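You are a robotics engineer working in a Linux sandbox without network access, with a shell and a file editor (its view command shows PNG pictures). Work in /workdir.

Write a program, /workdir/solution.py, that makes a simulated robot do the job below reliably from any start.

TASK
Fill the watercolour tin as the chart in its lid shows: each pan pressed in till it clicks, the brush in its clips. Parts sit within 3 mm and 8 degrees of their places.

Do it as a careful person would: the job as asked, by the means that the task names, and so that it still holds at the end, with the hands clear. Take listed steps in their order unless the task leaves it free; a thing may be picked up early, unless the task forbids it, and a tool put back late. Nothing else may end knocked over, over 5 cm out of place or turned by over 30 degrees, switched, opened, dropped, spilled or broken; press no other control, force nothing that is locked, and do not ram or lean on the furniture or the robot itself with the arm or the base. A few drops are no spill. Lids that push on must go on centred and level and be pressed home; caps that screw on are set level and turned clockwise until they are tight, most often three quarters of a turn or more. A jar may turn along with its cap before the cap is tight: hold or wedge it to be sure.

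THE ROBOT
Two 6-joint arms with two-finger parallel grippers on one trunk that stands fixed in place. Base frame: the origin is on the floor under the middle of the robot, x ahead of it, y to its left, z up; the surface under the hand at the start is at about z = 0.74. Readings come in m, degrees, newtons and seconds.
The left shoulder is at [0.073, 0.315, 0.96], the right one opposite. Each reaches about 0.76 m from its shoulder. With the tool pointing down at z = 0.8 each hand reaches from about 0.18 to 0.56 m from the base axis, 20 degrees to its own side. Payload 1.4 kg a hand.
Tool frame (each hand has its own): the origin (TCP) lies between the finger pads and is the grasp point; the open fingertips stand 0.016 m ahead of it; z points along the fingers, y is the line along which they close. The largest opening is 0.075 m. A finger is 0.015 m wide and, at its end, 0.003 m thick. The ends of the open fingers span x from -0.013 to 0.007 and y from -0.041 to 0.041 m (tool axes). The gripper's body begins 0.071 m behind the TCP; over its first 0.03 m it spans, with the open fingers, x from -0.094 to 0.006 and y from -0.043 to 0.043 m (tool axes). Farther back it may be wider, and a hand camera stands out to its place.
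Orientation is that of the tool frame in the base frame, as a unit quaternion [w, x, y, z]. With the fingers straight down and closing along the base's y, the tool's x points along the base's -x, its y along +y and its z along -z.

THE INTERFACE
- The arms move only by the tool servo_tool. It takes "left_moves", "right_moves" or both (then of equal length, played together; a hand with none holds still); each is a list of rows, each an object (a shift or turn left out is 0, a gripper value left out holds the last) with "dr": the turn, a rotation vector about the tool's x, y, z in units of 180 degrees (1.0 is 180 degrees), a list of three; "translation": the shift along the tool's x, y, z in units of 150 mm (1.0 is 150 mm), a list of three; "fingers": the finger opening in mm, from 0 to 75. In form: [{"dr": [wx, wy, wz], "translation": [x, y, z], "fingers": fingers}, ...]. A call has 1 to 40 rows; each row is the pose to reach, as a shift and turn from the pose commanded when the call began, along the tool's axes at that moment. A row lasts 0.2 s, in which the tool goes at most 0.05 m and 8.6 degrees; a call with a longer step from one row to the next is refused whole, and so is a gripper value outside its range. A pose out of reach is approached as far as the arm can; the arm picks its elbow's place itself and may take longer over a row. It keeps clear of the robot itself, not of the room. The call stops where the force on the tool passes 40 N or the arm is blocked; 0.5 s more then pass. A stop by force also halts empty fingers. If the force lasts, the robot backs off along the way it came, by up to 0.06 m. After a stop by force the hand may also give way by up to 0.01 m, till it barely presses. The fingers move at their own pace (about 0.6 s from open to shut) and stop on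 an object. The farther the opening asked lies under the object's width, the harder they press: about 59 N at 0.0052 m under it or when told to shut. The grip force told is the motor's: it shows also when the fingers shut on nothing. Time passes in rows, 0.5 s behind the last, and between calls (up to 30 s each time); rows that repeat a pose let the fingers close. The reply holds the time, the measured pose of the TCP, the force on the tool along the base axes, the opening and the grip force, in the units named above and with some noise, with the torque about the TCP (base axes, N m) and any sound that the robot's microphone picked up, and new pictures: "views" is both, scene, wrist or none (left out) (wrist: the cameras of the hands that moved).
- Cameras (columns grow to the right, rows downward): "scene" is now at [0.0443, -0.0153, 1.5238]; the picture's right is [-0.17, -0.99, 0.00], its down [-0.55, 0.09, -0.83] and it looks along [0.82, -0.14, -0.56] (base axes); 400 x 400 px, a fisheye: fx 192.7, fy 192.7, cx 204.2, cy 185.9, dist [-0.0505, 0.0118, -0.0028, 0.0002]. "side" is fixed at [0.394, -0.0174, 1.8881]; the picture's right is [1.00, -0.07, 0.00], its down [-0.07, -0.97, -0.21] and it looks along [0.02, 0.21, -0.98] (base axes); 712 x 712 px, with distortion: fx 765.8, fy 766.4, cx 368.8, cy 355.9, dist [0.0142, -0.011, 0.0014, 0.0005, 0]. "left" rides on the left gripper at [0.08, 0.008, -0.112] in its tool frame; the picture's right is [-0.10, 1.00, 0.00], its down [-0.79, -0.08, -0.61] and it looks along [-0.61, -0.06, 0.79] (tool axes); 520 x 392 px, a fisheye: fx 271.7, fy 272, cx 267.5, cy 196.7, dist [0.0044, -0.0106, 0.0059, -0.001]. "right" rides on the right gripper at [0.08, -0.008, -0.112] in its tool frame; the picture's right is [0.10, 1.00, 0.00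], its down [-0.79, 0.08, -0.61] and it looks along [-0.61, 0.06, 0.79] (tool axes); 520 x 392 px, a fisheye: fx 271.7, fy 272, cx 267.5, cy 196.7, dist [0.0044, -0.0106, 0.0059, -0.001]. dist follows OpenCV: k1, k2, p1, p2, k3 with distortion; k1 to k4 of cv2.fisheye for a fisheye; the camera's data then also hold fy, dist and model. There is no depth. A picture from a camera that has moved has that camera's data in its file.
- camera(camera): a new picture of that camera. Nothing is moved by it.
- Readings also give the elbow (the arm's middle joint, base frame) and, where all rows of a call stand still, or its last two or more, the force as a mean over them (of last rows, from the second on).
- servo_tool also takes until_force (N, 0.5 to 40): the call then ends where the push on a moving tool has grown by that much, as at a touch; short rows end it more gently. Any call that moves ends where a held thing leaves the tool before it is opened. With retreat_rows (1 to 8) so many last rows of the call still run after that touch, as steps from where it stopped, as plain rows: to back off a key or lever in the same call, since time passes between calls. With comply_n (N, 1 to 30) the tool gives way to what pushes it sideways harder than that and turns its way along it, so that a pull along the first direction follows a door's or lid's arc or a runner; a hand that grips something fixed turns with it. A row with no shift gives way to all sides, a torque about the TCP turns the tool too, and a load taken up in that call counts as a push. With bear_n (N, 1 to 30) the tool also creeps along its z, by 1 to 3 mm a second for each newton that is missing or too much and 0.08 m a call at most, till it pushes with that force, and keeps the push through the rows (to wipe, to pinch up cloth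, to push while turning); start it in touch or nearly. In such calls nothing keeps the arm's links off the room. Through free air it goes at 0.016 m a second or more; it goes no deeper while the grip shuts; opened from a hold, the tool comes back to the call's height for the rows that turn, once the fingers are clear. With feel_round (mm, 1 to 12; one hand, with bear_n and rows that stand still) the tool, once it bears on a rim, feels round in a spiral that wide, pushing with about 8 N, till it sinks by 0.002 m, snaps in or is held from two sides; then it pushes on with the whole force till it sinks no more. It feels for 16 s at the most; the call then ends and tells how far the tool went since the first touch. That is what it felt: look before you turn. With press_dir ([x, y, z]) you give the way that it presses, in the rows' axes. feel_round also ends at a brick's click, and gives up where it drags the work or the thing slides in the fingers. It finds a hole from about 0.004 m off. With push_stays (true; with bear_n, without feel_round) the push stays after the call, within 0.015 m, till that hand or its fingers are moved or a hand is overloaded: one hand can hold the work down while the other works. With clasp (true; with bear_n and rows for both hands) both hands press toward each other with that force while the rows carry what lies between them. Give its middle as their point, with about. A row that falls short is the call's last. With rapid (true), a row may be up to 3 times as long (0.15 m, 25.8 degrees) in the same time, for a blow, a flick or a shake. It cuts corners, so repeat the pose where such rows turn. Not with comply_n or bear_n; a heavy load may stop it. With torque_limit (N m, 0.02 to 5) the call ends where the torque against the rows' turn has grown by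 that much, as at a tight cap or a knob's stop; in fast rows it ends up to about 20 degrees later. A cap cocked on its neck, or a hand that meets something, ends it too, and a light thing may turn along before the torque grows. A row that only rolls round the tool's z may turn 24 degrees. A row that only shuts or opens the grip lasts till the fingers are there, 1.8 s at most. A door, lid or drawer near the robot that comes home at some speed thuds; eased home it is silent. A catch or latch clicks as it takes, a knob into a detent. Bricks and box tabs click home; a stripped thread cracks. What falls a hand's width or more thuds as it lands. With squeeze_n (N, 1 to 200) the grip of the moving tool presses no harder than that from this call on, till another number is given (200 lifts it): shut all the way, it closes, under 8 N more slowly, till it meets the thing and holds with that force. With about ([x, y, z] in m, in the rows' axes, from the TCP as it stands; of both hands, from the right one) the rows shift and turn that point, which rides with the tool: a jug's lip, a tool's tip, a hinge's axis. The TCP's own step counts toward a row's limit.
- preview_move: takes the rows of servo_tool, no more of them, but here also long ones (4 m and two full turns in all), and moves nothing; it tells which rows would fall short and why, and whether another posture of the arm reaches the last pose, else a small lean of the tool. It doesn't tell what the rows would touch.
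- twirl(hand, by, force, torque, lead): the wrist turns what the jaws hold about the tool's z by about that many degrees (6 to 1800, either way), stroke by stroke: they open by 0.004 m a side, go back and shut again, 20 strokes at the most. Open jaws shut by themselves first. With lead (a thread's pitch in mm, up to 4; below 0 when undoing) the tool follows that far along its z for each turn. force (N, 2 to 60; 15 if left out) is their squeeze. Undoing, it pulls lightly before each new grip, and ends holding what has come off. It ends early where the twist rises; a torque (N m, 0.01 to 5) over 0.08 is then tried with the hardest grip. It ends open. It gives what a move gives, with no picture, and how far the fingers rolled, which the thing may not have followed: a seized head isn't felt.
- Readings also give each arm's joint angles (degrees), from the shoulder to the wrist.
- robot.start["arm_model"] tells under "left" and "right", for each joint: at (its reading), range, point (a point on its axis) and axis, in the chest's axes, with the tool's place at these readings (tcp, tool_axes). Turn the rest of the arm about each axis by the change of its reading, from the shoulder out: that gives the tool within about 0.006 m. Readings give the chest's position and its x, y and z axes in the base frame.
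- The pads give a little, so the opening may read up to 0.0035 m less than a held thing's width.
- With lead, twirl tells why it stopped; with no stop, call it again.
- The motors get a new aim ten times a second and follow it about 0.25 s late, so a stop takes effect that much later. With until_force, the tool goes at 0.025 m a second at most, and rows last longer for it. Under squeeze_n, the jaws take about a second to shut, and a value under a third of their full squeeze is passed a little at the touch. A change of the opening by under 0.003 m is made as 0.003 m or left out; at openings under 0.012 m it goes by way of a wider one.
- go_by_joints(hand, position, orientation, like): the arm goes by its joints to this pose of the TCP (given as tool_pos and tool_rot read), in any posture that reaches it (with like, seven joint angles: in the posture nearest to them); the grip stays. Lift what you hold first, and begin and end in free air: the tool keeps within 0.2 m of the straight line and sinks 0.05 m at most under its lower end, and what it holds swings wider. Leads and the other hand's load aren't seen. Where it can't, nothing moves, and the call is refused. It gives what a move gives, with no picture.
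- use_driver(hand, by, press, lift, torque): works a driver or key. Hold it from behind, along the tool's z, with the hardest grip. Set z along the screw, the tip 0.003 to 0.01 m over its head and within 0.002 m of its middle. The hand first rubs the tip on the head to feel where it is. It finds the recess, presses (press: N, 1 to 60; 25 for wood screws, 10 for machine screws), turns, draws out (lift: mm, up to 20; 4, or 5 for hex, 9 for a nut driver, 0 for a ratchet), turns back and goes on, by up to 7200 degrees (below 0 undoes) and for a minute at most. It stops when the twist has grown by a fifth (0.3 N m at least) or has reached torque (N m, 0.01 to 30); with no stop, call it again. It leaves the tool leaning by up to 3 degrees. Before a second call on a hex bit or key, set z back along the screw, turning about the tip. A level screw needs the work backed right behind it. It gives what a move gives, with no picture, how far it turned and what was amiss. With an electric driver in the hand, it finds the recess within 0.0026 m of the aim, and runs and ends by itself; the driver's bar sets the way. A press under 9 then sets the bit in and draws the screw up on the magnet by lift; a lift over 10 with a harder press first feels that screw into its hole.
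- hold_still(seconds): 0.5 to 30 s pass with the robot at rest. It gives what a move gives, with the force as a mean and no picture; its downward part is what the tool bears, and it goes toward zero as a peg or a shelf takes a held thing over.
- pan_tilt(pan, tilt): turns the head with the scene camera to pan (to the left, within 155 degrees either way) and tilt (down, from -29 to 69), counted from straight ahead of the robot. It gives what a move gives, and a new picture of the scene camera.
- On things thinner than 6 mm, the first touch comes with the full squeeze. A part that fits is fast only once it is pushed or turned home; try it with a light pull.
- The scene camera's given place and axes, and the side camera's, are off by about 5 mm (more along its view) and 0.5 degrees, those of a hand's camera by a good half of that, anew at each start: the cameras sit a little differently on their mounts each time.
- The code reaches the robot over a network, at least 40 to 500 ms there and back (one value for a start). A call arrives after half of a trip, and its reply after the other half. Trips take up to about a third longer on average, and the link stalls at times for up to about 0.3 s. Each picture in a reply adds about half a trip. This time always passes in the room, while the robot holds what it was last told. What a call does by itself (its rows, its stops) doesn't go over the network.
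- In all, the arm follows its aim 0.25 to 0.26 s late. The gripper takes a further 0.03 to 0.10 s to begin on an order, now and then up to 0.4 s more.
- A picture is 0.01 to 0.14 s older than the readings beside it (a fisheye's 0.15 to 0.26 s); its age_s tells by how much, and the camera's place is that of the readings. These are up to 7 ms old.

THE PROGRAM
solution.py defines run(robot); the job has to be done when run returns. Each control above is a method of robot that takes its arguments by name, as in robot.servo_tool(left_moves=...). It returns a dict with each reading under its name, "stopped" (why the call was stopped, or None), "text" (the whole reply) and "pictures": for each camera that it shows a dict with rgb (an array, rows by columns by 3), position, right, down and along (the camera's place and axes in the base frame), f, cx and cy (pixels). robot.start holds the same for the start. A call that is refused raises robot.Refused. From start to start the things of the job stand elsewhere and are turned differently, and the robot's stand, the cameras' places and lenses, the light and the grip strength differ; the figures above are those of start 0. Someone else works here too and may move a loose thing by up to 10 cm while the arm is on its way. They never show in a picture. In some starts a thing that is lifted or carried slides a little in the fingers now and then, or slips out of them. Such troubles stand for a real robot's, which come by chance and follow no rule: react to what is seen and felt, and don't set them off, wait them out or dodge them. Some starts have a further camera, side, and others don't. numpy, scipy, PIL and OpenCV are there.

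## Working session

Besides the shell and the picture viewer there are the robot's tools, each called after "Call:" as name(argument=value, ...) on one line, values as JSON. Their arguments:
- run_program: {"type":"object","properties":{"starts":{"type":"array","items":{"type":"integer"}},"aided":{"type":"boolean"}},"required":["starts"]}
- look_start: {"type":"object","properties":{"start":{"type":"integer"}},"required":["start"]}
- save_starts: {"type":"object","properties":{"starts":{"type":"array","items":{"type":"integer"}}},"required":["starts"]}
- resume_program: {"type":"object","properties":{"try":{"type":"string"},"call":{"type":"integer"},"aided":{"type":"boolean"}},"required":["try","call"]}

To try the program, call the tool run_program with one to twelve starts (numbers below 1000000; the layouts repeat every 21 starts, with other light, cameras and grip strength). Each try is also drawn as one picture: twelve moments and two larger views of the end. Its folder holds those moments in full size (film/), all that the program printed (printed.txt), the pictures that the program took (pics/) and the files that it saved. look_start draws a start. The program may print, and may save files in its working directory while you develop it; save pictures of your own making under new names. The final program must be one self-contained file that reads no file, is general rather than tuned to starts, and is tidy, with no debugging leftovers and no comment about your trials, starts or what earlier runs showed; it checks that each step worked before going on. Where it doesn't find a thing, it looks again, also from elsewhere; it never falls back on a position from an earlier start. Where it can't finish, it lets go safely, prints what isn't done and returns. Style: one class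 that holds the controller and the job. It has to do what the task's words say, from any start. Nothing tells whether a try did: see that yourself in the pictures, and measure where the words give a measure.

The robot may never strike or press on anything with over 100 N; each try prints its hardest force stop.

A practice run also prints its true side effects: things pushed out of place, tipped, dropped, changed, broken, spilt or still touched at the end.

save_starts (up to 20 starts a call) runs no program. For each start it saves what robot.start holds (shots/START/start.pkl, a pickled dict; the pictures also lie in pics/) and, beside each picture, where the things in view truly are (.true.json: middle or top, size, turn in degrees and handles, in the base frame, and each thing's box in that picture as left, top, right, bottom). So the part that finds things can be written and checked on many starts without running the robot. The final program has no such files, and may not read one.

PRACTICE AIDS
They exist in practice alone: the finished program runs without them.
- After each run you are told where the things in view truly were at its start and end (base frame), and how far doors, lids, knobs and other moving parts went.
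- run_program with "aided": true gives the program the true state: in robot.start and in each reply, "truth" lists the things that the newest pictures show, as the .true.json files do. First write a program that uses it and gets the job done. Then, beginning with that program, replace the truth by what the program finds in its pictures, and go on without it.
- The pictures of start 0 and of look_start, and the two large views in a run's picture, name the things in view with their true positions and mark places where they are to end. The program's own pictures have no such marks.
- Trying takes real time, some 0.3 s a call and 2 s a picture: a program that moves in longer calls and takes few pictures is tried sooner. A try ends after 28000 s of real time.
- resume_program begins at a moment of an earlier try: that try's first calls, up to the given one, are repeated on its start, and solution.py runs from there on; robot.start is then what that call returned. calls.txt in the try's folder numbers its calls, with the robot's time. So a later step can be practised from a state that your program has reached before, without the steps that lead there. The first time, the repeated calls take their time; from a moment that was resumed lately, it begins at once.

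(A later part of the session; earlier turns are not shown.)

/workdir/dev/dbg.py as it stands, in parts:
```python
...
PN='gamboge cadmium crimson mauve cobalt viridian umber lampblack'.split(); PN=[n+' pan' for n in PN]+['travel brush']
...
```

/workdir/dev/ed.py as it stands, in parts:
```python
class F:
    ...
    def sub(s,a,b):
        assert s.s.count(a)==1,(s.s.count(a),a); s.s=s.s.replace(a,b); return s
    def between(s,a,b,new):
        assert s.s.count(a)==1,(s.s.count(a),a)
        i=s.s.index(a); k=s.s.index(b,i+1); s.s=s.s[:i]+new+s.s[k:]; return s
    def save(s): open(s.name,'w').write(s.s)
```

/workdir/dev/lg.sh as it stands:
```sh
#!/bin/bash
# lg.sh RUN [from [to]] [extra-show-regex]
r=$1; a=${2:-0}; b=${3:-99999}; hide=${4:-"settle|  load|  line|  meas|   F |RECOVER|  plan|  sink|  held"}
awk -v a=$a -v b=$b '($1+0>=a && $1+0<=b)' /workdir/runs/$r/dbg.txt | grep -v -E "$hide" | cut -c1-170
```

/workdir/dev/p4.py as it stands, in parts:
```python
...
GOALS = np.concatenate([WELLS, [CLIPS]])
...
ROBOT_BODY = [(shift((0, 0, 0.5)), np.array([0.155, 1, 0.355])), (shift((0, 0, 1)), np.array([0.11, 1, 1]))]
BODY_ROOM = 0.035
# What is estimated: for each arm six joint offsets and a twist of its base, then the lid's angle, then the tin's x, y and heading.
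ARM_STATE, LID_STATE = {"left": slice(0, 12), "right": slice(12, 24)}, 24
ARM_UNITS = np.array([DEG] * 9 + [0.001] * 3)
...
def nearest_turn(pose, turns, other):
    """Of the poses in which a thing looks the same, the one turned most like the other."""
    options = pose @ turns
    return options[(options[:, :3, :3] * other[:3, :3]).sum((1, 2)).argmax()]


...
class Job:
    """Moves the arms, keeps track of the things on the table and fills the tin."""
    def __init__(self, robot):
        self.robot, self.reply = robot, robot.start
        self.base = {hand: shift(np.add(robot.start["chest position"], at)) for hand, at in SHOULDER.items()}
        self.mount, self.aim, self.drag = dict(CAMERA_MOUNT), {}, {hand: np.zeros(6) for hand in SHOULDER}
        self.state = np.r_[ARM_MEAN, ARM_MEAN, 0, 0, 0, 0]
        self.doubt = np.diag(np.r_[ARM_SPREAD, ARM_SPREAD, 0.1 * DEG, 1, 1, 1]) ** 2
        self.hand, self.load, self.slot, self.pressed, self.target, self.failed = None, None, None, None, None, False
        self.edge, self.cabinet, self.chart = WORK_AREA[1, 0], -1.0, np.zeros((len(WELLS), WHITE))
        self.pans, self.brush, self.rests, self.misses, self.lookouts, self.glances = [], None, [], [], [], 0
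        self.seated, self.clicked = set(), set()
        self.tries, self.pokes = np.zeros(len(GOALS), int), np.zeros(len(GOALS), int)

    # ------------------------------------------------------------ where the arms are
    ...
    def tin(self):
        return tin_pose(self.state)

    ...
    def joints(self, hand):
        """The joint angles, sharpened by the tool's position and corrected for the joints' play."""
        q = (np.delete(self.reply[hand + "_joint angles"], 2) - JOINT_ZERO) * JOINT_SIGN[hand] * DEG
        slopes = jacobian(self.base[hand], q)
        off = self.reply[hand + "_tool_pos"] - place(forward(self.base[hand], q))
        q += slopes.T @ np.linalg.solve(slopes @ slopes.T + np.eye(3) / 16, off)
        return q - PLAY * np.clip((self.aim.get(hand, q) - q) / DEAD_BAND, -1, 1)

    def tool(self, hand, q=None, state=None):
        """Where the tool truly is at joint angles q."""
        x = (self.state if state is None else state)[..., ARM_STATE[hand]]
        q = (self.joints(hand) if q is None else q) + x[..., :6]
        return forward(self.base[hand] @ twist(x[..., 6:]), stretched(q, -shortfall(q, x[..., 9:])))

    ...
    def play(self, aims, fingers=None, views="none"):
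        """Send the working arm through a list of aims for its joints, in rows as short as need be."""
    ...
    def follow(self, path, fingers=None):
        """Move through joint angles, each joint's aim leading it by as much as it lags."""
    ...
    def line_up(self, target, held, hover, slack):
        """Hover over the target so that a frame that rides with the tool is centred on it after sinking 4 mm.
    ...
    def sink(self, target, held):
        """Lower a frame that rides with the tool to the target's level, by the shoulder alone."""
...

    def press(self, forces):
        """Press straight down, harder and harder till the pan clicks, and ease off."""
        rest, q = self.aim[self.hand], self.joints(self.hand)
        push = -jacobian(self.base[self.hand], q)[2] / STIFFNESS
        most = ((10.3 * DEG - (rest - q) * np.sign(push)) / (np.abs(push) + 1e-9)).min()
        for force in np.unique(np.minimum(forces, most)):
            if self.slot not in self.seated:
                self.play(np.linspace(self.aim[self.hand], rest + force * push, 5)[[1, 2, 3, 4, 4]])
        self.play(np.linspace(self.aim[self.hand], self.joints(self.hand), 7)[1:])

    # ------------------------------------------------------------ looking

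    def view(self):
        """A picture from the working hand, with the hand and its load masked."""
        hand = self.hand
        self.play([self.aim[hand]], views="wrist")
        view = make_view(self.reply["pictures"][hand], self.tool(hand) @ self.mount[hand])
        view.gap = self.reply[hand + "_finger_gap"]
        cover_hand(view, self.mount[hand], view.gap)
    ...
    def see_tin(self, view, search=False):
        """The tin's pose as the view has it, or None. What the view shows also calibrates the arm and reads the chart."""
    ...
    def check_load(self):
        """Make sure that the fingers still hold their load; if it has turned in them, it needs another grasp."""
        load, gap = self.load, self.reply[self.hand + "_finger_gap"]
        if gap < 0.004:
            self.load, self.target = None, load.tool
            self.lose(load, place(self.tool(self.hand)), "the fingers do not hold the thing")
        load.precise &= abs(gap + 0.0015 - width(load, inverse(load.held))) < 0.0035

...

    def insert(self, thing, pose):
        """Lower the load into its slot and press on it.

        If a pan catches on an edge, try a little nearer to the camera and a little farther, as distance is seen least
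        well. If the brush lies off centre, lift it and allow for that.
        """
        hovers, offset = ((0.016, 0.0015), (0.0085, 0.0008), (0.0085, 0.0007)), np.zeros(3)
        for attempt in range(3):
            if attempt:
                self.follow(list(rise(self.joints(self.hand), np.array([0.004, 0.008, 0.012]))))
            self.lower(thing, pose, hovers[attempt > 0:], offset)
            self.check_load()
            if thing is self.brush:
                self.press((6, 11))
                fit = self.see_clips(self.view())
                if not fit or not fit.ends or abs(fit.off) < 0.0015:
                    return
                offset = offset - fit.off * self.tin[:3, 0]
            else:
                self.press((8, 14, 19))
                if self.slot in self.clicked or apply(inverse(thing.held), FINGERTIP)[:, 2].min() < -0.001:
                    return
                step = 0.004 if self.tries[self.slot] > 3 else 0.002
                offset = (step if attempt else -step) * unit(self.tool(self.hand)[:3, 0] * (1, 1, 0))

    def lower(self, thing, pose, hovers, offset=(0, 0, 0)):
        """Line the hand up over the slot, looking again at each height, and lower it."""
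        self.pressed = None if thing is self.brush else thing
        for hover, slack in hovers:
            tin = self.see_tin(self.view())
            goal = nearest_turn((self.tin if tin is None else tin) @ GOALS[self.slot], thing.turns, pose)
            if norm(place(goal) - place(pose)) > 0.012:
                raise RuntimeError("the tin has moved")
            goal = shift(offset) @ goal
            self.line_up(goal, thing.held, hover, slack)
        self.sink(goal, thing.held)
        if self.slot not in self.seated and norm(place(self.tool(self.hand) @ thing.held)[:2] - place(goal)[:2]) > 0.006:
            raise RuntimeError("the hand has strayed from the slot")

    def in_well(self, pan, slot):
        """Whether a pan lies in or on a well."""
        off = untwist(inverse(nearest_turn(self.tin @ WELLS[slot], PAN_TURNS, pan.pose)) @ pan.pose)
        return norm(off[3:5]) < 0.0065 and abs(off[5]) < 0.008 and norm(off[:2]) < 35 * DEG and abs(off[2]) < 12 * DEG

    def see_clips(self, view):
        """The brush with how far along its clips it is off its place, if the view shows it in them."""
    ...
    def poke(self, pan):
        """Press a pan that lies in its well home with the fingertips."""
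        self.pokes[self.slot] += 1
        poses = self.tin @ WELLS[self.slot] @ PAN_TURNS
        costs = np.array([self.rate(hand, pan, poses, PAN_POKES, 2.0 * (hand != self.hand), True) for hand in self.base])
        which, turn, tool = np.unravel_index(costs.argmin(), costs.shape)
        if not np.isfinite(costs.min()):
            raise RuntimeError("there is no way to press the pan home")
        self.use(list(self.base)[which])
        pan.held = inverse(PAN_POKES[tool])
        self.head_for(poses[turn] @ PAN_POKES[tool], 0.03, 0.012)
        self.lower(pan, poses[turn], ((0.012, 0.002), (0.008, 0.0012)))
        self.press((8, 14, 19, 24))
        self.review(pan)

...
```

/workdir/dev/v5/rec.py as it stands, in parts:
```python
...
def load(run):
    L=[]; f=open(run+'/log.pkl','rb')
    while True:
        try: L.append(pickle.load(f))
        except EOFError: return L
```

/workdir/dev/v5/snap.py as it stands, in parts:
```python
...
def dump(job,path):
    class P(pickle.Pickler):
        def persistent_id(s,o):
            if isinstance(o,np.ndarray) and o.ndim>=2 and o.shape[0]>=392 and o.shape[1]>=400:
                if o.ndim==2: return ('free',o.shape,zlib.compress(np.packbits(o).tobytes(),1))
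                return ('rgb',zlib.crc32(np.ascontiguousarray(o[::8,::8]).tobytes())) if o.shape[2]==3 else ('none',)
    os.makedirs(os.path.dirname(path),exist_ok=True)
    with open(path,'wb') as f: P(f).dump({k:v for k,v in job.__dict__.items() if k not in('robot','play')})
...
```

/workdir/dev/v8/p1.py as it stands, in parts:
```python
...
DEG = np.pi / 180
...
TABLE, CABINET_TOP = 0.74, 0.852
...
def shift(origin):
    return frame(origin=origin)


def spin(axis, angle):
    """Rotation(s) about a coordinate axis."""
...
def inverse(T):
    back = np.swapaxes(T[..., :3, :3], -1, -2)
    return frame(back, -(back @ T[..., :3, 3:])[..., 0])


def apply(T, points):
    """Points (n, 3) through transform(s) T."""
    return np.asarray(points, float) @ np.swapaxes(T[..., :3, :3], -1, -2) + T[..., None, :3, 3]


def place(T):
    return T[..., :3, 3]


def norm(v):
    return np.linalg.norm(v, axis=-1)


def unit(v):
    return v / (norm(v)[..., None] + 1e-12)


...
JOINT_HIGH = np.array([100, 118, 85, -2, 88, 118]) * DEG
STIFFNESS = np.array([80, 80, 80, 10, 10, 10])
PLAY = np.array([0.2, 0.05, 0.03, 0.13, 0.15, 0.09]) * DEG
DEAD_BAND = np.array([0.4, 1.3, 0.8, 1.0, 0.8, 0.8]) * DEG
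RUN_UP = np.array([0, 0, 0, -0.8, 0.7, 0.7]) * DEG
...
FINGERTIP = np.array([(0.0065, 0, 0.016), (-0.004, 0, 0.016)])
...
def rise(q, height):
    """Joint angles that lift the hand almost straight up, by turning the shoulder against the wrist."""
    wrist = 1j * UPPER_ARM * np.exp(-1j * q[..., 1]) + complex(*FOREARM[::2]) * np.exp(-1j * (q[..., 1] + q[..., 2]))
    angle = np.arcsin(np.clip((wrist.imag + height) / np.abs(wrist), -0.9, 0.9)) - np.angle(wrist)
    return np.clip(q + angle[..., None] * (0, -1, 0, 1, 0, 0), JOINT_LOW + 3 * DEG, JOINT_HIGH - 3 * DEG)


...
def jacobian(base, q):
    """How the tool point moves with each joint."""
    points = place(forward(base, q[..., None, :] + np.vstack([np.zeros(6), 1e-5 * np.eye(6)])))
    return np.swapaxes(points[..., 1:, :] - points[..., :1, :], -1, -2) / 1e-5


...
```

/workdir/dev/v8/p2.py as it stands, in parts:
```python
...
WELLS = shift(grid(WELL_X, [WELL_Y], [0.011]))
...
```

```bash
cd /workdir/dev; ./lg.sh 046_start312 480 532 "settle|   F |RECOVER|meas" | cut -c1-130; ./lg.sh 046_start311 280 346 "settle|   F |RECOVER|meas" | cut -c1-130
```

```text
480   line 4 n1 [ 0.  -0.1] z 4.2 [ 0.7 -0.8 -0.2]
482   sink n2 [-0.2  0.5 -0.9] 
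483   held [-0.1  0.  16.6] gap 0.029 True
483   plan right final 1.5 pitch 6 w 30 up 1.00 [ 34.  56. -20. -42.  -4. -45.]
487   load [ 1.  -0.  17.3] turn [ 0. -0. -0.] true [ 0.3  0.1 16.3] tilt 6/5
487   plan right final 1.4 pitch 6 w 30 up 1.00 [ 34.  56. -21. -42.  -4. -45.]
489   load [ 1.  -0.  17.3] turn [ 0. -0. -0.] true [ 1.2  0.9 15.5] tilt 1/1
490   line 16 n1 [ 0.5 -0.2] z 17.9 [ 0.9 -1.4 -0.3]
491   load [ 1.  -0.  17.3] turn [ 0. -0. -0.] true [ 2.1  0.5 15.7] tilt 2/2
492   line 8 n1 [-0.3  0.2] z 7.5 [ 0.4 -1.   0.2]
493   load [ 1.  -0.  17.3] turn [ 0. -0. -0.] true [ 1.9  0.7 16.5] tilt 1/1
493   line 8 n0 [ 0.2 -0.1] z 7.1 [ 0.4 -0.9  0.1]
495   sink n2 [-0.8  1.2  1.7] true [ 0.  -0.5  3. ] yaw 0 tilt 1
501   load [ 1.  -0.  17.3] turn [ 0. -0. -0.] true [ 2.5  1.1 17.3] tilt 0/1
503   line 8 n2 [-0.3  0.4] z 8.1 [ 0.9 -0.8 -0.1]
504   load [ 1.  -0.  17.3] turn [ 0. -0. -0.] true [ 2.4  1.1 16.2] tilt 1/2
504   line 8 n0 [-0.2  0.4] z 8.8 [ 0.9 -0.9 -0.1]
505   sink n1 [-1.7 -0.1  1.4] true [-1.1  0.3  3. ] yaw 0 tilt 1
511   load [ 1.  -0.  17.3] turn [ 0. -0. -0.] true [ 2.6  0.5 17.6] tilt 0/1
515   line 8 n4 [-0.6 -0.4] z 8.0 [ 0.7 -0.1 -0.1]
516   load [ 1.  -0.  17.3] turn [ 0. -0. -0.] true [ 1.7  0.2 16.5] tilt 1/1
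520   line 8 n4 [-0.3  0.3] z 9.4 [ 1.2  0.  -0.1]
523   sink n3 [-0.5 -0.5  1.8] true [ 2. -0.  4.] yaw 0 tilt 1
532   review err [ 2.2 -1.6  0. ] tilt 0/14 True
532   left viridian pan true [ 2. -0.  2.] yaw 0 tilt 14
532 HANDLE viridian pan t=1462 err [ 2.2 -1.6  0. ] tilt 0/14
532   POKE true [ 2. -0.  2.] yaw 0 tilt 14
282   sink n3 [-0.5 -0.1 -1.6] 
283   held [ 1.3  0.  16.3] gap 0.0289 True
283   plan right final 2.4 pitch 10 w 30 up 1.00 [ 38.  70. -48. -32.   0. -11.]
287   load [ 2.3 -0.  16.9] turn [-0. -0.  0.] true [ 4.3 -0.7 15.2] tilt 4/4
287   plan right final 2.5 pitch 10 w 30 up 1.00 [ 38.  71. -50. -31.   0. -11.]
289   load [ 2.3 -0.  16.9] turn [-0. -0.  0.] true [ 3.1 -0.3 15. ] tilt 1/1
290   line 16 n1 [-0.3  0.7] z 15.1 [ 1.  -0.   0.2]
291   load [ 2.4 -0.  16.3] turn [-0.  -0.3  0. ] true [ 3.1 -0.1 15.7] tilt 1/1
295   line 8 n4 [-0.6 -0.6] z 7.4 [0.6 0.2 0.1]
296   load [ 2.4 -0.  16.4] turn [-0.  -0.3  0. ] true [ 3.2 -0.  16. ] tilt 0/1
304   line 8 n8 [1.1 1.2] z 6.9 [ 0.2 -0.3  0.1]
308   sink n4 [3.5 2.5 1.9] true [3.7 0.9 4. ] yaw 0 tilt 0
314   load [ 2.4 -0.  16.4] turn [-0.  -0.3  0. ] true [ 4.2 -0.6 16.1] tilt 0/1
319   line 8 n5 [-0.  -0.1] z 9.2 [-0.1 -0.7  0. ]
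320   load [ 2.4 -0.  16.2] turn [-0.  -0.4  0. ] true [ 2.8 -0.2 15.2] tilt 1/0
320   line 8 n0 [ 0.6 -0.1] z 9.9 [-0.  -0.9  0. ]
322   sink n2 [-0.7 -0.9  0.5] true [ 0.5 -0.9  1. ] yaw 0 tilt 1
328   load [ 2.5 -0.  16.6] turn [-0.  -0.3  0. ] true [ 4.  -0.8 16. ] tilt 0/1
330   line 8 n2 [-0.5 -0.2] z 10.6 [ 0.5  0.1 -0.2]
331   load [ 2.5 -0.  16.4] turn [ 0.  -0.3 -0. ] true [ 4.   0.3 15.9] tilt 0/0
332   line 8 n1 [-0.6 -0.3] z 10.0 [ 0.1  0.1 -0.1]
337   sink n5 [-0.9 -0.6  2.4] true [-3.5  0.1  4. ] yaw 0 tilt 2
346   review err [2.7 2.5 0. ] tilt 0/14 True
346   left umber pan true [-2.6 -0.4  2. ] yaw 0 tilt 14
346 HANDLE umber pan t=859 err [2.7 2.5 0. ] tilt 0/14
346   POKE true [-2.6 -0.4  2. ] yaw 0 tilt 14
```

```bash
cd /workdir/dev; ./lg.sh 046_start312 495 529 "settle|RECOVER|meas|line|load" | cut -c1-130; ./lg.sh 046_start311 322 327 "settle|RECOVER|meas|line|load" | cut -c1-130; python - <<'P'
import re,glob,collections
import numpy as np
rows=[]
for f in sorted(glob.glob('/workdir/runs/046_*/dbg.txt')):
    L=open(f).read().split('\n'); name=None
    for i,l in enumerate(L):
        if 'HANDLE' in l: name=l.split()[2]
        m=re.search(r'sink n\d \[(.*?)\] true \[(.*?)\] yaw (-?\d+) tilt (\d+)',l)
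        if m and name!='travel':
            own=np.array(m.group(1).split(),float); t=np.array(m.group(2).split(),float)
            if abs(t[:2]).max()>15: continue
            click=False; k=i+1; F=[]
            while k<len(L) and (' F ' in L[k] or 'heard' in L[k]):
                click|=('snap' in L[k] or 'click' in L[k]); 
                if ' F ' in L[k]: F.append(float(re.search(r'F \[.*?, .*?, (.*?)\]',L[k]).group(1)))
                k+=1
            click|=('heard' in L[i-1] and ('snap' in L[i-1] or 'click' in L[i-1]))
            rows.append((int(f[-11:-8]),int(l.split()[0]),*t,int(m.group(3)),int(m.group(4)),click,max(F,default=0),own[2]))
R=np.array(rows); np.set_printoptions(suppress=True,linewidth=200,precision=1)
print(len(R),R[:,7].mean()); print(R[R[:,7]==0]); ok=R[R[:,7]==1]; print('ok |x|',np.percentile(abs(ok[:,2]),[50,90,100]),'|y|',np.percentile(abs(ok[:,3]),[50,90,100]),'F',np.percentile(ok[:,8],[10,50,90,100]))
P
```

```text
495   sink n2 [-0.8  1.2  1.7] true [ 0.  -0.5  3. ] yaw 0 tilt 1
496    F [-4.3, -2.8, 10.1] press 0.7668 true [ 0.  -0.5  1. ] yaw 0 tilt 1
497    F [0.9, -0.1, 15.0] press 0.7656 true [ 0.  -0.5  1. ] yaw 0 tilt 1
498    F [2.6, 1.1, 21.5] press 0.7637 true [ 0.  -0.5  0. ] yaw 0 tilt 1
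499    F [-0.4, 0.1, 4.1] press 0.768 true [ 0.  -0.5  0. ] yaw 0 tilt 1
505   sink n1 [-1.7 -0.1  1.4] true [-1.1  0.3  3. ] yaw 0 tilt 1
506    F [-0.3, 0.8, 10.2] press 0.7671 true [ 0.  -0.5  1. ] yaw 0 tilt 1
507    F [-0.3, 0.6, 14.1] press 0.7656 true [ 0.  -0.5  1. ] yaw 0 tilt 1
508    F [0.7, 0.9, 19.6] press 0.764 true [ 0.  -0.5  0. ] yaw 0 tilt 1
509    F [-0.4, 0.3, 3.2] press 0.7679 true [ 0.  -0.5  0. ] yaw 0 tilt 1
523   sink n3 [-0.5 -0.5  1.8] true [ 2. -0.  4.] yaw 0 tilt 1
524    F [-1.7, -0.2, 11.7] press 0.7695 true [3.  0.2 4. ] yaw 0 tilt 1
525    F [1.6, 1.0, 17.1] press 0.7685 true [3.  0.2 4. ] yaw 0 tilt 1
526    F [-1.2, -1.3, 21.6] press 0.7663 true [ 2. -0.  4.] yaw 0 tilt 3
527    F [-2.4, -1.4, 2.0] press 0.7708 true [ 2. -0.  4.] yaw 0 tilt 4
322   sink n2 [-0.7 -0.9  0.5] true [ 0.5 -0.9  1. ] yaw 0 tilt 1
323    F [4.6, 3.9, 13.5] press 0.765 true [ 0.5 -0.9  1. ] yaw 0 tilt 1
324    F [2.0, 2.0, 17.8] press 0.7635 true [ 0.5 -0.9  1. ] yaw 0 tilt 1
325    F [0.0, -1.5, 20.4] press 0.7624 true [-0.4 -0.4  0. ] yaw 0 tilt 1
326    F [6.8, 4.3, 4.5] press 0.7677 true [ 0.5 -0.9  1. ] yaw 0 tilt 1
140 0.6357142857142857
[[301.  112.    0.2   0.9   1.    0.    0.    0.   22.3   1.7]
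 [301.  128.    3.1   0.4   4.    0.    1.    0.   24.1   4. ]
 [301.  210.   -2.    0.3   4.    0.    2.    0.   20.7   1.9]
 [301.  222.   -0.1  -1.7   3.   -1.    1.    0.   22.8   1.8]
 [301.  240.   -3.   -1.1   4.    0.    1.    0.   23.6   2.1]
 [301.  328.    3.6  -2.8   4.   -1.    1.    0.   23.3   2.5]
 [305.  311.   -3.1   0.4   4.    0.    1.    0.   22.4   1.5]
 [305.  326.   -3.1   0.4   3.    0.    8.    0.   21.7   0.4]
 [305.  338.   -7.2   0.4   5.    0.   11.    0.   20.6   1.6]
 [306.  325.   -3.7   0.3   4.    0.    0.    0.   24.1   2. ]
 [306.  335.    0.4  -1.    3.    0.    1.    0.   21.9   1.3]
 [306.  346.   -2.3  -0.1   4.    0.    0.    0.   22.9   1.8]
 [310.  240.   -1.7   0.1   4.    1.    0.    0.   23.5   2.3]
 [310.  258.    0.5   0.5   6.    0.    1.    0.   24.    4.1]
 [310.  277.   -3.   -0.6   4.    0.    2.    0.   23.3   2. ]
 [310.  594.   -0.8  -0.2   6.    0.    1.    0.   24.5   3.9]
 [310.  610.    3.4  -0.3   9.    0.    1.    0.   23.6   6.4]
 [310.  629.   -2.3  -1.8   6.    0.    1.    0.   23.7   3.9]
 [311.  254.   -2.8  -0.3   4.    0.    0.    0.   22.1   1.7]
 [311.  308.    3.7   0.9   4.    0.    0.    0.   22.9   1.9]
 [311.  322.    0.5  -0.9   1.    0.    1.    0.   20.4   0.5]
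 [311.  337.   -3.5   0.1   4.    0.    2.    0.   22.9   2.4]
 [311.  446.   -0.1   0.1   2.   -1.    1.    0.   20.9   0.3]
 [311.  458.   -0.1   0.1   1.    0.    1.    0.   21.7   0.3]
 [312.  289.    2.3   1.3   4.    0.    1.    0.   13.8   0.7]
 [312.  308.    0.7  -1.    3.    0.    1.    0.   19.9  -0.4]
 [312.  328.    2.7  -0.6   6.    0.    1.    0.   20.4   2.1]
 [312.  495.    0.   -0.5   3.    0.    1.    0.   21.5   1.7]
 [312.  505.   -1.1   0.3   3.    0.    1.    0.   19.6   1.4]
 [312.  523.    2.   -0.    4.    0.    1.    0.   21.6   1.8]
 [312.  610.   -0.   -0.3   3.    0.    1.    0.   19.5   1.2]
 [312.  627.    0.2  -1.3   2.    0.    1.    0.   19.6   1.3]
 [312.  640.    2.9   0.3   4.    0.    1.    0.   21.7   2.6]
 [312.  755.    2.8   1.1   4.    0.    1.    0.   20.    1.4]
 [312.  774.   -5.6  -2.7  12.    0.    2.    0.   25.    8.6]
 [312.  786.    3.4  -1.8   4.    0.    2.    0.   20.7   0.9]
 [313.  103.    0.4  -0.6   1.    0.    2.    0.   21.9   1. ]
 [313.  116.    0.4  -0.6   1.    1.    2.    0.   21.6   0.6]
 [313.  131.   -0.1  -1.4   1.    0.    1.    0.   22.7   0.6]
 [315.  210.   -1.2  -0.2   3.    0.    0.    0.   22.2   1.2]
 [315.  225.   -0.2  -0.3   3.    0.    1.    0.   21.2   1.6]
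 [315.  243.   -2.2  -0.2   3.    0.    1.    0.   22.3   1.8]
 [315.  549.    2.2   2.6   4.    0.    1.    0.   23.8   4.5]
 [316.  134.   -0.2  -0.3   2.    0.    0.    0.   20.7   1.3]
 [316.  190.    0.2  -0.7   3.    0.    1.    0.   20.6   1.8]
 [316.  199.    0.6   0.3   3.    0.    1.    0.   21.    1.5]
 [317.  299.    0.8   0.2   2.    0.    1.    0.   20.6   1. ]
 [317.  310.   -0.2  -0.1   2.    0.    1.    0.   20.9   0.5]
 [317.  452.    0.7  -1.1   2.   -1.    1.    0.   20.7   1.3]
 [317.  470.    0.7  -1.1   2.    0.    0.    0.   19.7   1.1]
 [317.  492.    3.1   1.6   4.    0.    0.    0.   24.2   3.3]]
ok |x| [0.4 1.  2.9] |y| [0.3 1.  1.6] F [16.  17.7 21.4 22.3]
```

```bash
cd /workdir/dev; cat > g4.py <<'P'
import rec,numpy as np,glob,pickle,sys
from p4 import *
import dbg
out=[]
for run in sorted(glob.glob('/workdir/runs/046_start*')+glob.glob('/workdir/runs/044_start*')):
    L=rec.load(run); T={}
    class R: start=L[0][2]
    j=Job(R); cur=None
    for n in range(1,len(L)-1):
        e=L[n]; r=e[2]
        if 'refused' in r: continue
        T.update({t['name']:t for t in r.get('truth',[])}); x=e[3]
        if x['tag']!='press' or x['held'] is None or x['slot']==8: cur=None; continue
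        j.reply=r; j.state=x['state']; j.aim=L[n+1][3]['qc'] if L[n+1][3] else x['qc']; h=x['hand']
        t,w=T[dbg.PN[x['slot']]],T['watercolour tin']
        o=apply(inverse(shift([*w['centre'][:2],TABLE])@spin(2,w['yaw']*DEG)@GOALS[x['slot']]),[t['centre']])[0]*1e3
        own=((j.tool(h)@x['held'])[2,3]-(j.tin@GOALS[x['slot']])[2,3])*1e3
        if cur is None:
            j.reply=L[n-1][2]; j.aim=x['qc']; own0=((j.tool(h)@x['held'])[2,3]-(j.tin@GOALS[x['slot']])[2,3])*1e3
            cur=dict(run=run[-12:],n=n,own0=own0,own=[],z=[],F=[],click=None,xy=[],q=j.joints(h)/DEG); out.append(cur)
        cur['own'].append(own); cur['z'].append(o[2]); cur['F'].append(r[h+'_contact_force'][2]); cur['xy'].append(o[:2])
        if 'snap' in str(r.get('heard')) or 'click' in str(r.get('heard')): cur['click']=len(cur['own'])
pickle.dump(out,open('g4.pkl','wb'))
P
python g4.py; python - <<'P'
import pickle,numpy as np,collections
np.set_printoptions(suppress=True,linewidth=200,precision=1)
D=pickle.load(open('/workdir/dev/g4.pkl','rb'))
print(collections.Counter((d['click'],len(d['own'])) for d in D))
A=[d for d in D if len(d['own'])==4]
for nm,S in (('click3',[d for d in A if d['click']]),('in',[d for d in A if not d['click'] and d['z'][2]<1.6]),('rim',[d for d in A if not d['click'] and d['z'][2]>=1.6])):
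    print(nm,len(S))
    for k in range(4): print('  ',k,np.percentile([d['own'][k] for d in S],[0,5,25,50,75,95,100]))
print([ (d['run'][-3:],d['n'],round(d['own'][2],1),round(d['z'][2])) for d in A if not d['click'] and d['z'][2]>=1.6 and d['own'][2]<-1.5])
P
```

```text
Counter({(None, 4): 103, (2, 3): 91, (3, 4): 74, (None, 1): 1, (4, 4): 1})
click3 75
   0 [-2.5 -1.8 -1.2 -0.7 -0.3  0.1  1.5]
   1 [-4.4 -3.2 -2.5 -1.9 -1.3 -0.8 -0.4]
   2 [-6.7 -5.6 -4.2 -3.6 -2.9 -2.3 -1.9]
   3 [-1.5 -1.3 -0.7 -0.4  0.   0.4  0.7]
in 40
   0 [-1.9 -1.8 -1.5 -1.2 -0.9 -0.6  0.5]
   1 [-4.5 -3.5 -2.7 -2.5 -2.3 -1.3 -0.9]
   2 [-6.  -4.8 -4.  -3.7 -3.2 -1.9 -1.6]
   3 [-1.1 -1.  -0.3  0.1  0.8  1.3  1.6]
rim 63
   0 [-4.1 -2.2  0.3  1.3  4.3 10.  16.9]
   1 [-5.2 -4.1 -0.8  0.1  3.   8.7 15.6]
   2 [-6.8 -5.6 -2.4 -1.6  1.8  7.5 13.3]
   3 [-3.3 -1.2  1.1  2.7  7.2 12.4 20.7]
[('245', 266, np.float64(-5.4), 4), ('245', 277, np.float64(-5.4), 4), ('245', 286, np.float64(-5.6), 4), ('245', 429, np.float64(-2.3), 4), ('300', 327, np.float64(-2.2), 4), ('302', 194, np.float64(-1.6), 4), ('303', 106, np.float64(-2.7), 4), ('305', 495, np.float64(-5.1), 3), ('305', 507, np.float64(-3.9), 3), ('305', 519, np.float64(-4.3), 3), ('306', 253, np.float64(-2.1), 4), ('306', 265, np.float64(-2.1), 4), ('306', 274, np.float64(-2.2), 4), ('307', 187, np.float64(-2.1), 3), ('301', 329, np.float64(-1.8), 4), ('305', 312, np.float64(-3.7), 3), ('305', 327, np.float64(-3.2), 3), ('305', 339, np.float64(-3.0), 4), ('306', 326, np.float64(-1.7), 4), ('306', 336, np.float64(-2.5), 2), ('306', 347, np.float64(-1.6), 4), ('310', 241, np.float64(-2.1), 4), ('310', 278, np.float64(-2.1), 4), ('311', 255, np.float64(-1.7), 4), ('311', 309, np.float64(-1.8), 4), ('311', 338, np.float64(-2.0), 4), ('312', 290,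 np.float64(-6.6), 2), ('312', 309, np.float64(-6.8), 2), ('312', 329, np.float64(-6.1), 3), ('312', 524, np.float64(-2.2), 4), ('312', 756, np.float64(-2.5), 4), ('312', 787, np.float64(-3.2), 3)]
```

```bash
cd /workdir/dev; python - <<'P'
import re,glob,collections
import numpy as np,rec
rows=[]
for f in sorted(glob.glob('/workdir/runs/046_*/dbg.txt')):
    L=open(f).read().split('\n'); name=None; att=0
    yaw=np.radians(float(re.search(r'tin \[(.*?)\]',[l for l in L if 'edge' in l][0]).group(1).split()[2]))
    for i,l in enumerate(L):
        if 'HANDLE' in l: name=l.split()[2]
        if ' plan ' in l: att=0; el=float(re.search(r'\[(.*?)\]',l).group(1).split()[2])
        m=re.search(r'sink n(\d) \[(.*?)\] true \[(.*?)\] yaw (-?\d+) tilt (\d+)',l)
        if m and name!='travel':
            own=np.array(m.group(2).split(),float); t=np.array(m.group(3).split(),float)
            if abs(t[:2]).max()>15: continue
            k=i+1; z=[]; click=('heard' in L[i-1] and ('snap' in L[i-1] or 'click' in L[i-1]))
            while k<len(L) and (' F ' in L[k] or 'heard' in L[k]):
                click|=('snap' in L[k] or 'click' in L[k])
                if ' F ' in L[k]: z.append(float(re.search(r'true \[(.*?)\]',L[k]).group(1).split()[2]))
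                k+=1
            ox=own[0]*np.cos(yaw)+own[1]*np.sin(yaw); oy=-own[0]*np.sin(yaw)+own[1]*np.cos(yaw)
            rows.append((int(f[-11:-8]),int(l.split()[0]),att,el,int(m.group(1)),ox,oy,own[2],*t,click or min(z,default=9)<1.6)); att+=1
R=np.array(rows); np.set_printoptions(suppress=True,linewidth=200,precision=1)
F=R[R[:,2]==0]; print(len(F),F[:,-1].mean()); print(F[F[:,-1]==0][:,:-1]); ok=F[F[:,-1]==1]
print('own x',np.percentile(abs(ok[:,5]),[50,75,90,100]),'y',np.percentile(abs(ok[:,6]),[50,75,90,100]))
print('true-own x',np.std(F[:,8]-F[:,5]),'true x',np.std(F[:,8]),'corr',np.corrcoef(F[:,5],F[:,8])[0,1])
for lo,hi in ((-70,-45),(-45,-35),(-35,-20),(-20,50)):
    k=(F[:,3]>=lo)&(F[:,3]<hi); print(lo,hi,k.sum(),F[k,-1].mean())
for a in (1,2): print(a,(R[:,2]==a).sum(),R[R[:,2]==a][:,-1].mean())
P
```

```text
103 0.9029126213592233
[[301.  328.    0.  -58.    5.    2.9  -0.8   2.5   3.6  -2.8   4. ]
 [305.  311.    0.  -36.    2.   -0.8  -0.5   1.5  -3.1   0.4   4. ]
 [306.  325.    0.  -17.    1.   -0.5   0.7   2.   -3.7   0.3   4. ]
 [310.  240.    0.  -26.    5.   -1.3  -0.9   2.3  -1.7   0.1   4. ]
 [310.  594.    0.  -27.    5.    0.3   0.1   3.9  -0.8  -0.2   6. ]
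 [311.  254.    0.  -22.    3.   -1.9  -0.1   1.7  -2.8  -0.3   4. ]
 [311.  308.    0.  -50.    4.    4.3   0.6   1.9   3.7   0.9   4. ]
 [312.  289.    0.  -52.    1.   -1.3   0.5   0.7   2.3   1.3   4. ]
 [312.  755.    0.  -22.    1.    1.8   1.8   1.4   2.8   1.1   4. ]
 [315.  549.    0.  -58.    5.   -0.5   0.1   4.5   2.2   2.6   4. ]]
own x [0.7 1.  1.2 1.8] y [0.4 0.8 1.  1.4]
true-own x 0.9607820281297117 true x 1.08296434087044 corr 0.5667321108403508
-70 -45 13 0.6923076923076923
-45 -35 29 0.9655172413793104
-35 -20 32 0.875
-20 50 29 0.9655172413793104
1 20 0.65
2 17 0.35294117647058826
```

```bash
cd /workdir/dev; python - <<'P'
from ed import F
f=F('p4.py')
f.between('''    def press(self, forces):''','''    # ------------------------------------------------------------ looking''','''    def press(self, forces):
        """Press straight down, harder and harder till the pan clicks or proves to sit on an edge, and ease off."""
        rest, q = self.aim[self.hand], self.joints(self.hand)
        push = -jacobian(self.base[self.hand], q)[2] / STIFFNESS
        most = ((10.3 * DEG - (rest - q) * np.sign(push)) / (np.abs(push) + 1e-9)).min()
        for force in np.unique(np.minimum(forces, most)):
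            if self.slot in self.seated:
                break
            self.play(np.linspace(self.aim[self.hand], rest + force * push, 5)[[1, 2, 3, 4, 4]])
            if self.load and force > 12 and (self.tool(self.hand) @ self.load.held)[2, 3] > (
                    TABLE + WELLS[0, 2, 3] + 0.003 - force * GIVE):
                break
        self.play(np.linspace(self.aim[self.hand], self.joints(self.hand), 7)[1:])

    def back_off(self):
        self.follow(list(rise(self.joints(self.hand), np.array([0.004, 0.008, 0.012]))))

''')
f.between('''    def insert(self, thing, pose):''','''    def in_well(self''','''    def insert(self, thing, pose):
        """Lower the load into its slot and press on it.

        If a pan catches on an edge, try a little nearer to the camera and a little farther, as distance is seen least
        well. If the brush lies off centre, lift it and allow for that.
        """
        hovers, offset = ((0.016, 0.0015), (0.0085, 0.0008), (0.0085, 0.0007)), np.zeros(3)
        for attempt in range(3):
            if attempt:
                self.back_off()
            self.lower(thing, pose, hovers[attempt > 0:], offset)
            self.check_load()
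            if thing is self.brush:
                self.press((6, 11))
                fit = self.see_clips(self.view())
                if not fit or not fit.ends or abs(fit.off) < 0.0015:
                    return
                offset = offset - fit.off * self.tin[:3, 0]
            else:
                self.press(CLICK_FORCES)
                if self.slot in self.clicked or apply(inverse(thing.held), FINGERTIP)[:, 2].min() < -0.001:
                    return
                step = 0.004 if self.tries[self.slot] > 4 else 0.0025
                offset = (step if attempt else -step) * unit(self.tool(self.hand)[:3, 0] * (1, 1, 0))

    def lower(self, thing, pose, hovers, offset=(0, 0, 0)):
        """Line the hand up over the slot, looking again at each height, and lower it; once more if it strays."""
        self.pressed = None if thing is self.brush else thing
        for tolerance in (0.0025, 0.0035, 0.005):
            for hover, slack in hovers:
                tin = self.see_tin(self.view())
                goal = nearest_turn((self.tin if tin is None else tin) @ GOALS[self.slot], thing.turns, pose)
                if norm(place(goal) - place(pose)) > 0.012:
                    raise RuntimeError("the tin has moved")
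                goal = shift(offset) @ goal
                self.line_up(goal, thing.held, hover, slack)
            self.sink(goal, thing.held)
            if self.slot in self.seated or norm(place(self.tool(self.hand) @ thing.held)[:2] - place(goal)[:2]) < tolerance:
                return
            self.back_off()
            hovers = hovers[-1:]
        raise RuntimeError("the hand keeps straying from the slot")

''')
f.sub('self.press((8, 14, 19, 24))','self.press(CLICK_FORCES)')
f.sub('''BODY_ROOM = 0.035
''','''BODY_ROOM = 0.035
CLICK_FORCES = (8, 14, 19, 24)
''')
f.save()
f=F('p1.py')
f.sub('''STIFFNESS = np.array([80, 80, 80, 10, 10, 10])
''','''STIFFNESS = np.array([80, 80, 80, 10, 10, 10])
GIVE = 0.00024  # how much lower the tool reads for each newton that it presses with
''')
f.save()
P
grep -n "WELLS =" p2.py; ./lg.sh 046_start310 48 135 "settle|   F |RECOVER|load|line|sink" | cut -c1-150;  ./lg.sh 046_start310 286 311 "settle|RECOVER|load" | cut -c1-200
```

```text
143:WELLS = shift(grid(WELL_X, [WELL_Y], [0.011]))
 50 edge 0.642 tin [513.2 134.2  15.7] chart [0 1 2 3 4 5 6 7] 25.07312539141297 cpu 18
 50 left [ 0.2  0.4  0.4  0.2 -0.1  0.9  0.3 -0.7  0.   2.7 -0.1  0.9]
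 50 right [-0.5  0.8 -0.3  0.9  1.9 -0.4 -0.3 -0.8 -0.   3.6 -1.8  2. ]
 50 pur4:9(505,-41) bro2:3(569,-145) ora1:0(570,-33) pin3:21(519,-98) gre3:24(526,351) yel2:0(584,374) tur3:20(529,249) yel2:16(433,358) blu3:24(450,2
 50 HANDLE gamboge pan t=116 err [ 3.2  2.5 -7.6] tilt 0/0
 52   plan left final 1.2 pitch 5 w 30 up 1.00 [-23.  47.  -4. -48.   3.  38.]
 54   meas False err [-60.2  63.   -0.3] tilt 0/0 misfit 0.039
 54 A step failed: the thing is not where it was
 56 HANDLE gamboge pan t=128 err [94.4 79.9 -4.7] tilt 90/0
 58   stock [450.9 382.7 985.5] ['yel(492,293)']
 58 A step failed: the thing is not where it was, or has another colour
 60 HANDLE gamboge pan t=136 err [ 2.2 -0.9 -7.6] tilt 0/0
 62   plan left final 3.3 pitch 20 w 30 up 1.00 [-27.  38.  13. -66.  13.  40.]
 64   meas True err [ 0.2  1.2 -0.1] tilt 0/0 misfit 0.095
 66   meas True err [ 0.   1.6 -0.1] tilt 0/0 misfit 0.192
 70   held [ 4.  -0.  18.9] gap 0.0288 True
 70   plan left final 2.1 pitch 20 w 30 up 1.00 [-27.  38.  13. -66.  13.  40.]
 74   plan left final 2.0 pitch 20 w 30 up 1.00 [-27.  38.  13. -66.  13.  40.]
 89    heard snap
 91   DONE gamboge pan true [ 0.1 -1.   0. ] yaw 0 tilt 0
 91 HANDLE crimson pan t=208 err [  56.8 -218.3    5.8] tilt 90/90
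 95   gone yellow [639.8 154.7 754.8]
 95 A step failed: the thing is not where it was, or has another colour
 97 HANDLE crimson pan t=217 err [0.4 0.7 0.4] tilt 90/90
 99   plan left stop 20.6 pitch 28 w 30 up 0.00 [-40.  26.  37. -83. -22. -47.]
101   meas True err [3.6 0.9 0.4] tilt 90/90 misfit 0.073
103   meas True err [3.4 1.1 0.3] tilt 90/90 misfit 0.265
108   held [ 5.   0.  16.8] gap 0.0288 False
108   plan left stop 17.1 pitch 28 w 30 up 0.00 [-40.  26.  37. -83. -22. -47.]
112   plan left stop 17.1 pitch 28 w 30 up 0.00 [-40.  26.  37. -83. -22. -47.]
120   review err [1.3 0.9 0.6] tilt 90/90 False
120   left crimson pan true [-184.5  -30.4   -2. ] yaw 73 tilt 90
120 HANDLE crimson pan t=278 err [1.3 0.9 0.6] tilt 90/90
122   plan right stop 9.3 pitch -34 w 30 up 0.82 [ 61.  59. -10. -31. -30.  55.]
126   meas False err [1.5 1.  0.6] tilt 90/90 misfit 0.019
126 A step failed: the thing is not where it was
130   stock [ 272.4  -19.9 1003.3] ['red(310,52)']
130 HANDLE crimson pan t=308 err [ 0.7 -1.   0.7] tilt 91/90
132   plan left stop 9.7 pitch 27 w 30 up 0.82 [-39.  27.  37. -83. -21. -48.]
286   review err [3.8 0.4 0. ] tilt 0/15 True
286   left lampblack pan true [-3.  -0.6  2. ] yaw -4 tilt 15
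286 HANDLE lampblack pan t=676 err [3.8 0.4 0. ] tilt 0/15
286   POKE true [-3.  -0.6  2. ] yaw -4 tilt 15
289   line 12 n1 [-0.4 -1.4] z 13.7 [-0.2 -0.9 -0. ]
293   line 8 n3 [0.3 1.1] z 7.9 [ 0.1 -0.8  0.3]
298   sink n5 [ 2.8 -0.8  2.7] 
299    F [-0.4, 0.3, 9.3] press 0.7621 true [-10.2  -0.6   5. ] yaw 0 tilt 39
300    F [1.1, 0.1, 13.9] press 0.7604 true [-10.2  -0.6   5. ] yaw 0 tilt 40
301    F [-2.0, 1.3, 4.7] press 0.7639 true [-10.2  -0.6   5. ] yaw 0 tilt 40
301 A step failed: stopped in row 5 (left hand): the arm was blocked (hand on something outside); the commanded pose is now the measured one
303 HANDLE lampblack pan t=714 err [15.8  3.4 -1. ] tilt 0/22
305   gone black [583.8 163.4 753. ]
305 A step failed: the thing is not where it was, or has another colour
309   stock [444.7 209.1 978.8] []
311   stock [ 503.2  101.8 1002.7] ['bla(569,156)']
311 HANDLE lampblack pan t=732 err [ 0.9 -4.   6.9] tilt 27/22
```

```bash
cd /workdir/dev; python - <<'P'
from ed import F
f=F('p4.py')
f.between('''    def press(self, forces):''','''    def back_off''','''    def press(self, forces):
        """Press straight down, harder and harder till the pan clicks, and ease off. Gives False if it sits on an edge."""
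        rest, q = self.aim[self.hand], self.joints(self.hand)
        push = -jacobian(self.base[self.hand], q)[2] / STIFFNESS
        most = ((10.3 * DEG - (rest - q) * np.sign(push)) / (np.abs(push) + 1e-9)).min()
        level, entered = TABLE + WELLS[0, 2, 3] + 0.0026 + 0.0004 * self.insertions[self.slot], True
        for force in np.unique(np.minimum(forces, most)):
            if entered and self.slot not in self.seated:
                self.play(np.linspace(self.aim[self.hand], rest + force * push, 5)[[1, 2, 3, 4, 4]])
                entered = force < 12 or not self.load or (self.tool(self.hand) @ self.load.held)[2, 3] < level - force * GIVE
        self.play(np.linspace(self.aim[self.hand], self.joints(self.hand), 7)[1:])
        return entered

''')
f.between('''    def insert(self, thing, pose):''','''    def lower(self''','''    def insert(self, thing, pose):
        """Lower the load into its slot and press on it.

        If a pan catches on an edge, try a little nearer to the camera and a little farther, as distance is seen least
        well, and then with another grasp. If the brush lies off centre, lift it and allow for that.
        """
        self.insertions[self.slot] += 1
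        hovers, offset = ((0.016, 0.0015), (0.0085, 0.0008), (0.0085, 0.0007)), np.zeros(3)
        for attempt in range(3):
            self.lower(thing, pose, hovers[attempt > 0:], offset)
            self.check_load()
            if thing is self.brush:
                self.press((6, 11))
                fit = self.see_clips(self.view())
                if not fit or not fit.ends or abs(fit.off) < 0.0015 or attempt == 2:
                    return
                offset = offset - fit.off * self.tin[:3, 0]
            else:
                entered = self.press(CLICK_FORCES)
                fingers_first = apply(inverse(thing.held), FINGERTIP)[:, 2].min() < -0.001
                if self.slot in self.clicked or fingers_first or (entered and self.insertions[self.slot] % 2 == 0):
                    return
                step = 0.004 if self.insertions[self.slot] % 3 == 0 else 0.0025
                offset = (step if attempt else -step) * unit(self.tool(self.hand)[:3, 0] * (1, 1, 0))
            self.back_off()
        thing.precise = False
        raise RuntimeError("the pan does not go into its well")

''')
f.sub('''        self.tries, self.pokes = np.zeros(len(GOALS), int), np.zeros(len(GOALS), int)
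''','''        self.tries, self.insertions, self.pokes = np.zeros((3, len(GOALS)), int)
''')
f.save()
P
./lg.sh 046_start312 724 800 "settle|   F |RECOVER|meas" | cut -c1-130 | tail -32;  ./lg.sh 046_start312 283 337 "settle|RECOVER|meas|line" | cut -c1-130
```

```text
724 HANDLE mauve pan t=1949 err [-1.5 -1.9  2. ] tilt 0/0
724 HANDLE viridian pan t=1949 err [-0.3 -2.5 -0.3] tilt 0/0
730   plan right final 1.5 pitch 5 w 30 up 1.00 [ 34.  56. -21. -41.  -4. -45.]
733   line 10 n1 [-1.9  0.4] z 10.1 [ 0.7 -0.5  0. ]
735   line 4 n1 [ 0.9 -0.1] z 4.8 [ 1.  -1.1  0.3]
736   sink n1 [1.4 0.4 0.3] 
737   held [ 1.6 -0.  17.7] gap 0.029 True
737   plan right final 1.4 pitch 5 w 30 up 1.00 [ 34.  56. -21. -41.  -4. -45.]
741   load [ 2.4 -0.  17.6] turn [ 0.  -0.3 -0. ] true [ 2.9 -0.5 16.2] tilt 5/5
741   plan right final 1.5 pitch 5 w 30 up 1.00 [ 34.  56. -22. -41.  -4. -45.]
743   load [ 2.5 -0.  17.3] turn [-0.  -0.4  0. ] true [ 2.3  1.2 16.1] tilt 0/0
744   line 16 n1 [ 0.7 -1.2] z 17.5 [ 1.  -0.5  0. ]
745   load [ 2.4 -0.  18.2] turn [-0. -0.  0.] true [ 3.5  1.9 16.3] tilt 1/1
749   line 8 n4 [-0.9 -0.3] z 7.9 [0.4 0.1 0.2]
750   load [ 2.4 -0.  18.1] turn [-0. -0.  0.] true [ 3.4  1.6 16.9] tilt 0/1
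754   line 8 n4 [-0.7 -0.7] z 7.7 [0.6 0.2 0.1]
755   sink n1 [-2.1 -1.4  1.4] true [2.8 1.1 4. ] yaw 0 tilt 1
761   load [ 1.9 -0.  17.9] turn [ 0. -0. -0.] true [ 3.4  1.1 17.5] tilt 2/4
762   line 8 n1 [-0.  -0.1] z 9.0 [ 0.9 -0.8  0.1]
763   load [ 1.9 -0.  17.9] turn [ 0. -0. -0.] true [ 3.8  1.4 16.5] tilt 1/2
769   line 8 n6 [-0.1 -0. ] z 10.5 [ 0.7 -1.3  0.2]
774   sink n5 [1.9 3.2 8.6] true [-5.6 -2.7 12. ] yaw 0 tilt 2
780   load [ 1.9 -0.  17.9] turn [ 0. -0. -0.] true [ 3.5  1.  16.4] tilt 1/2
783   line 8 n3 [ 0.4 -0. ] z 9.2 [ 0.4 -0.6  0. ]
784   load [ 1.9 -0.  17.9] turn [ 0. -0. -0.] true [ 3.5  1.2 16. ] tilt 1/2
784   line 8 n0 [0.5 0.2] z 9.9 [ 0.4 -0.6  0.1]
786   sink n2 [2.5 1.9 0.9] true [ 3.4 -1.8  4. ] yaw 0 tilt 2
795   review err [-0.4 -2.2  1. ] tilt 0/0 True
795   left viridian pan true [ 0.  -0.5  1. ] yaw -1 tilt 0
795 HANDLE viridian pan t=2138 err [-0.4 -2.2  1. ] tilt 0/0
795   POKE true [ 0.  -0.5  1. ] yaw -1 tilt 0
799   line 12 n2 [0.2 1.2] z 13.6 [ 0.7 -1.   0.1]
284   load [ 5.8  0.  17.8] turn [-0.  -0.1  0. ] true [ 8.2  0.6 14.8] tilt 2/1
289   sink n1 [ 1.2 -0.8  0.7] true [2.3 1.3 4. ] yaw 0 tilt 1
290    F [4.3, -4.4, 13.8] press 0.7689 true [1.5 0.1 2. ] yaw 1 tilt 1
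291   UNSEAT cadmium pan
291   UNSEAT mauve pan
291    heard pop
291    F [0.4, -0.1, 15.7] press 0.7668 true [1.5 0.1 2. ] yaw 1 tilt 1
292    F [1.4, -1.3, 20.6] press 0.7643 true [1.5 0.1 2. ] yaw 1 tilt 1
293    F [6.7, -5.7, 5.0] press 0.771 true [1.5 0.1 2. ] yaw 1 tilt 1
295   load [ 5.7 -0.  17.7] turn [-0.  -0.1  0. ] true [10.  -0.1 14.4] tilt 2/1
302   load [ 5.7 -0.  17.7] turn [ 0.  -0.1 -0. ] true [ 8.4 -0.1 13.7] tilt 1/0
308   sink n1 [-1.4  1.4 -0.4] true [ 0.7 -1.   3. ] yaw 0 tilt 1
309    F [-5.2, 3.5, 8.3] press 0.7688 true [ 0.7 -1.   2. ] yaw 0 tilt 1
310    F [3.0, -3.6, 17.7] press 0.7675 true [ 0.7 -1.   2. ] yaw 0 tilt 1
311    F [2.1, -1.7, 19.9] press 0.7642 true [ 0.7 -1.   2. ] yaw 0 tilt 1
312    F [-0.5, 0.8, 5.0] press 0.7711 true [ 0.7 -1.   2. ] yaw 0 tilt 1
314   load [ 5.6 -0.  17.7] turn [-0.  -0.1  0. ] true [ 9.4  0.6 14.9] tilt 1/2
318   load [ 5.7 -0.  17.6] turn [ 0.  -0.1 -0. ] true [ 8.1  0.4 13.9] tilt 1/0
328   sink n2 [ 1.3 -0.4  2.1] true [ 2.7 -0.6  6. ] yaw 0 tilt 1
329    F [3.7, -2.5, 13.1] press 0.7705 true [ 2.7 -0.6  4. ] yaw 0 tilt 1
330    F [2.7, -0.4, 16.0] press 0.7686 true [ 2.7 -0.6  4. ] yaw 0 tilt 2
331    F [-0.3, 1.1, 20.4] press 0.7651 true [ 1.7 -0.8  3. ] yaw 1 tilt 8
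332    F [-5.8, 4.4, -0.2] press 0.7704 true [ 1.7 -0.8  3. ] yaw 1 tilt 8
337   review err [ 3.7 -2.2 -1. ] tilt 0/10 True
337   left crimson pan true [ 1.7 -0.8  3. ] yaw 1 tilt 10
337 HANDLE crimson pan t=955 err [ 3.7 -2.2 -1. ] tilt 0/10
337   POKE true [ 1.7 -0.8  3. ] yaw 1 tilt 10
```

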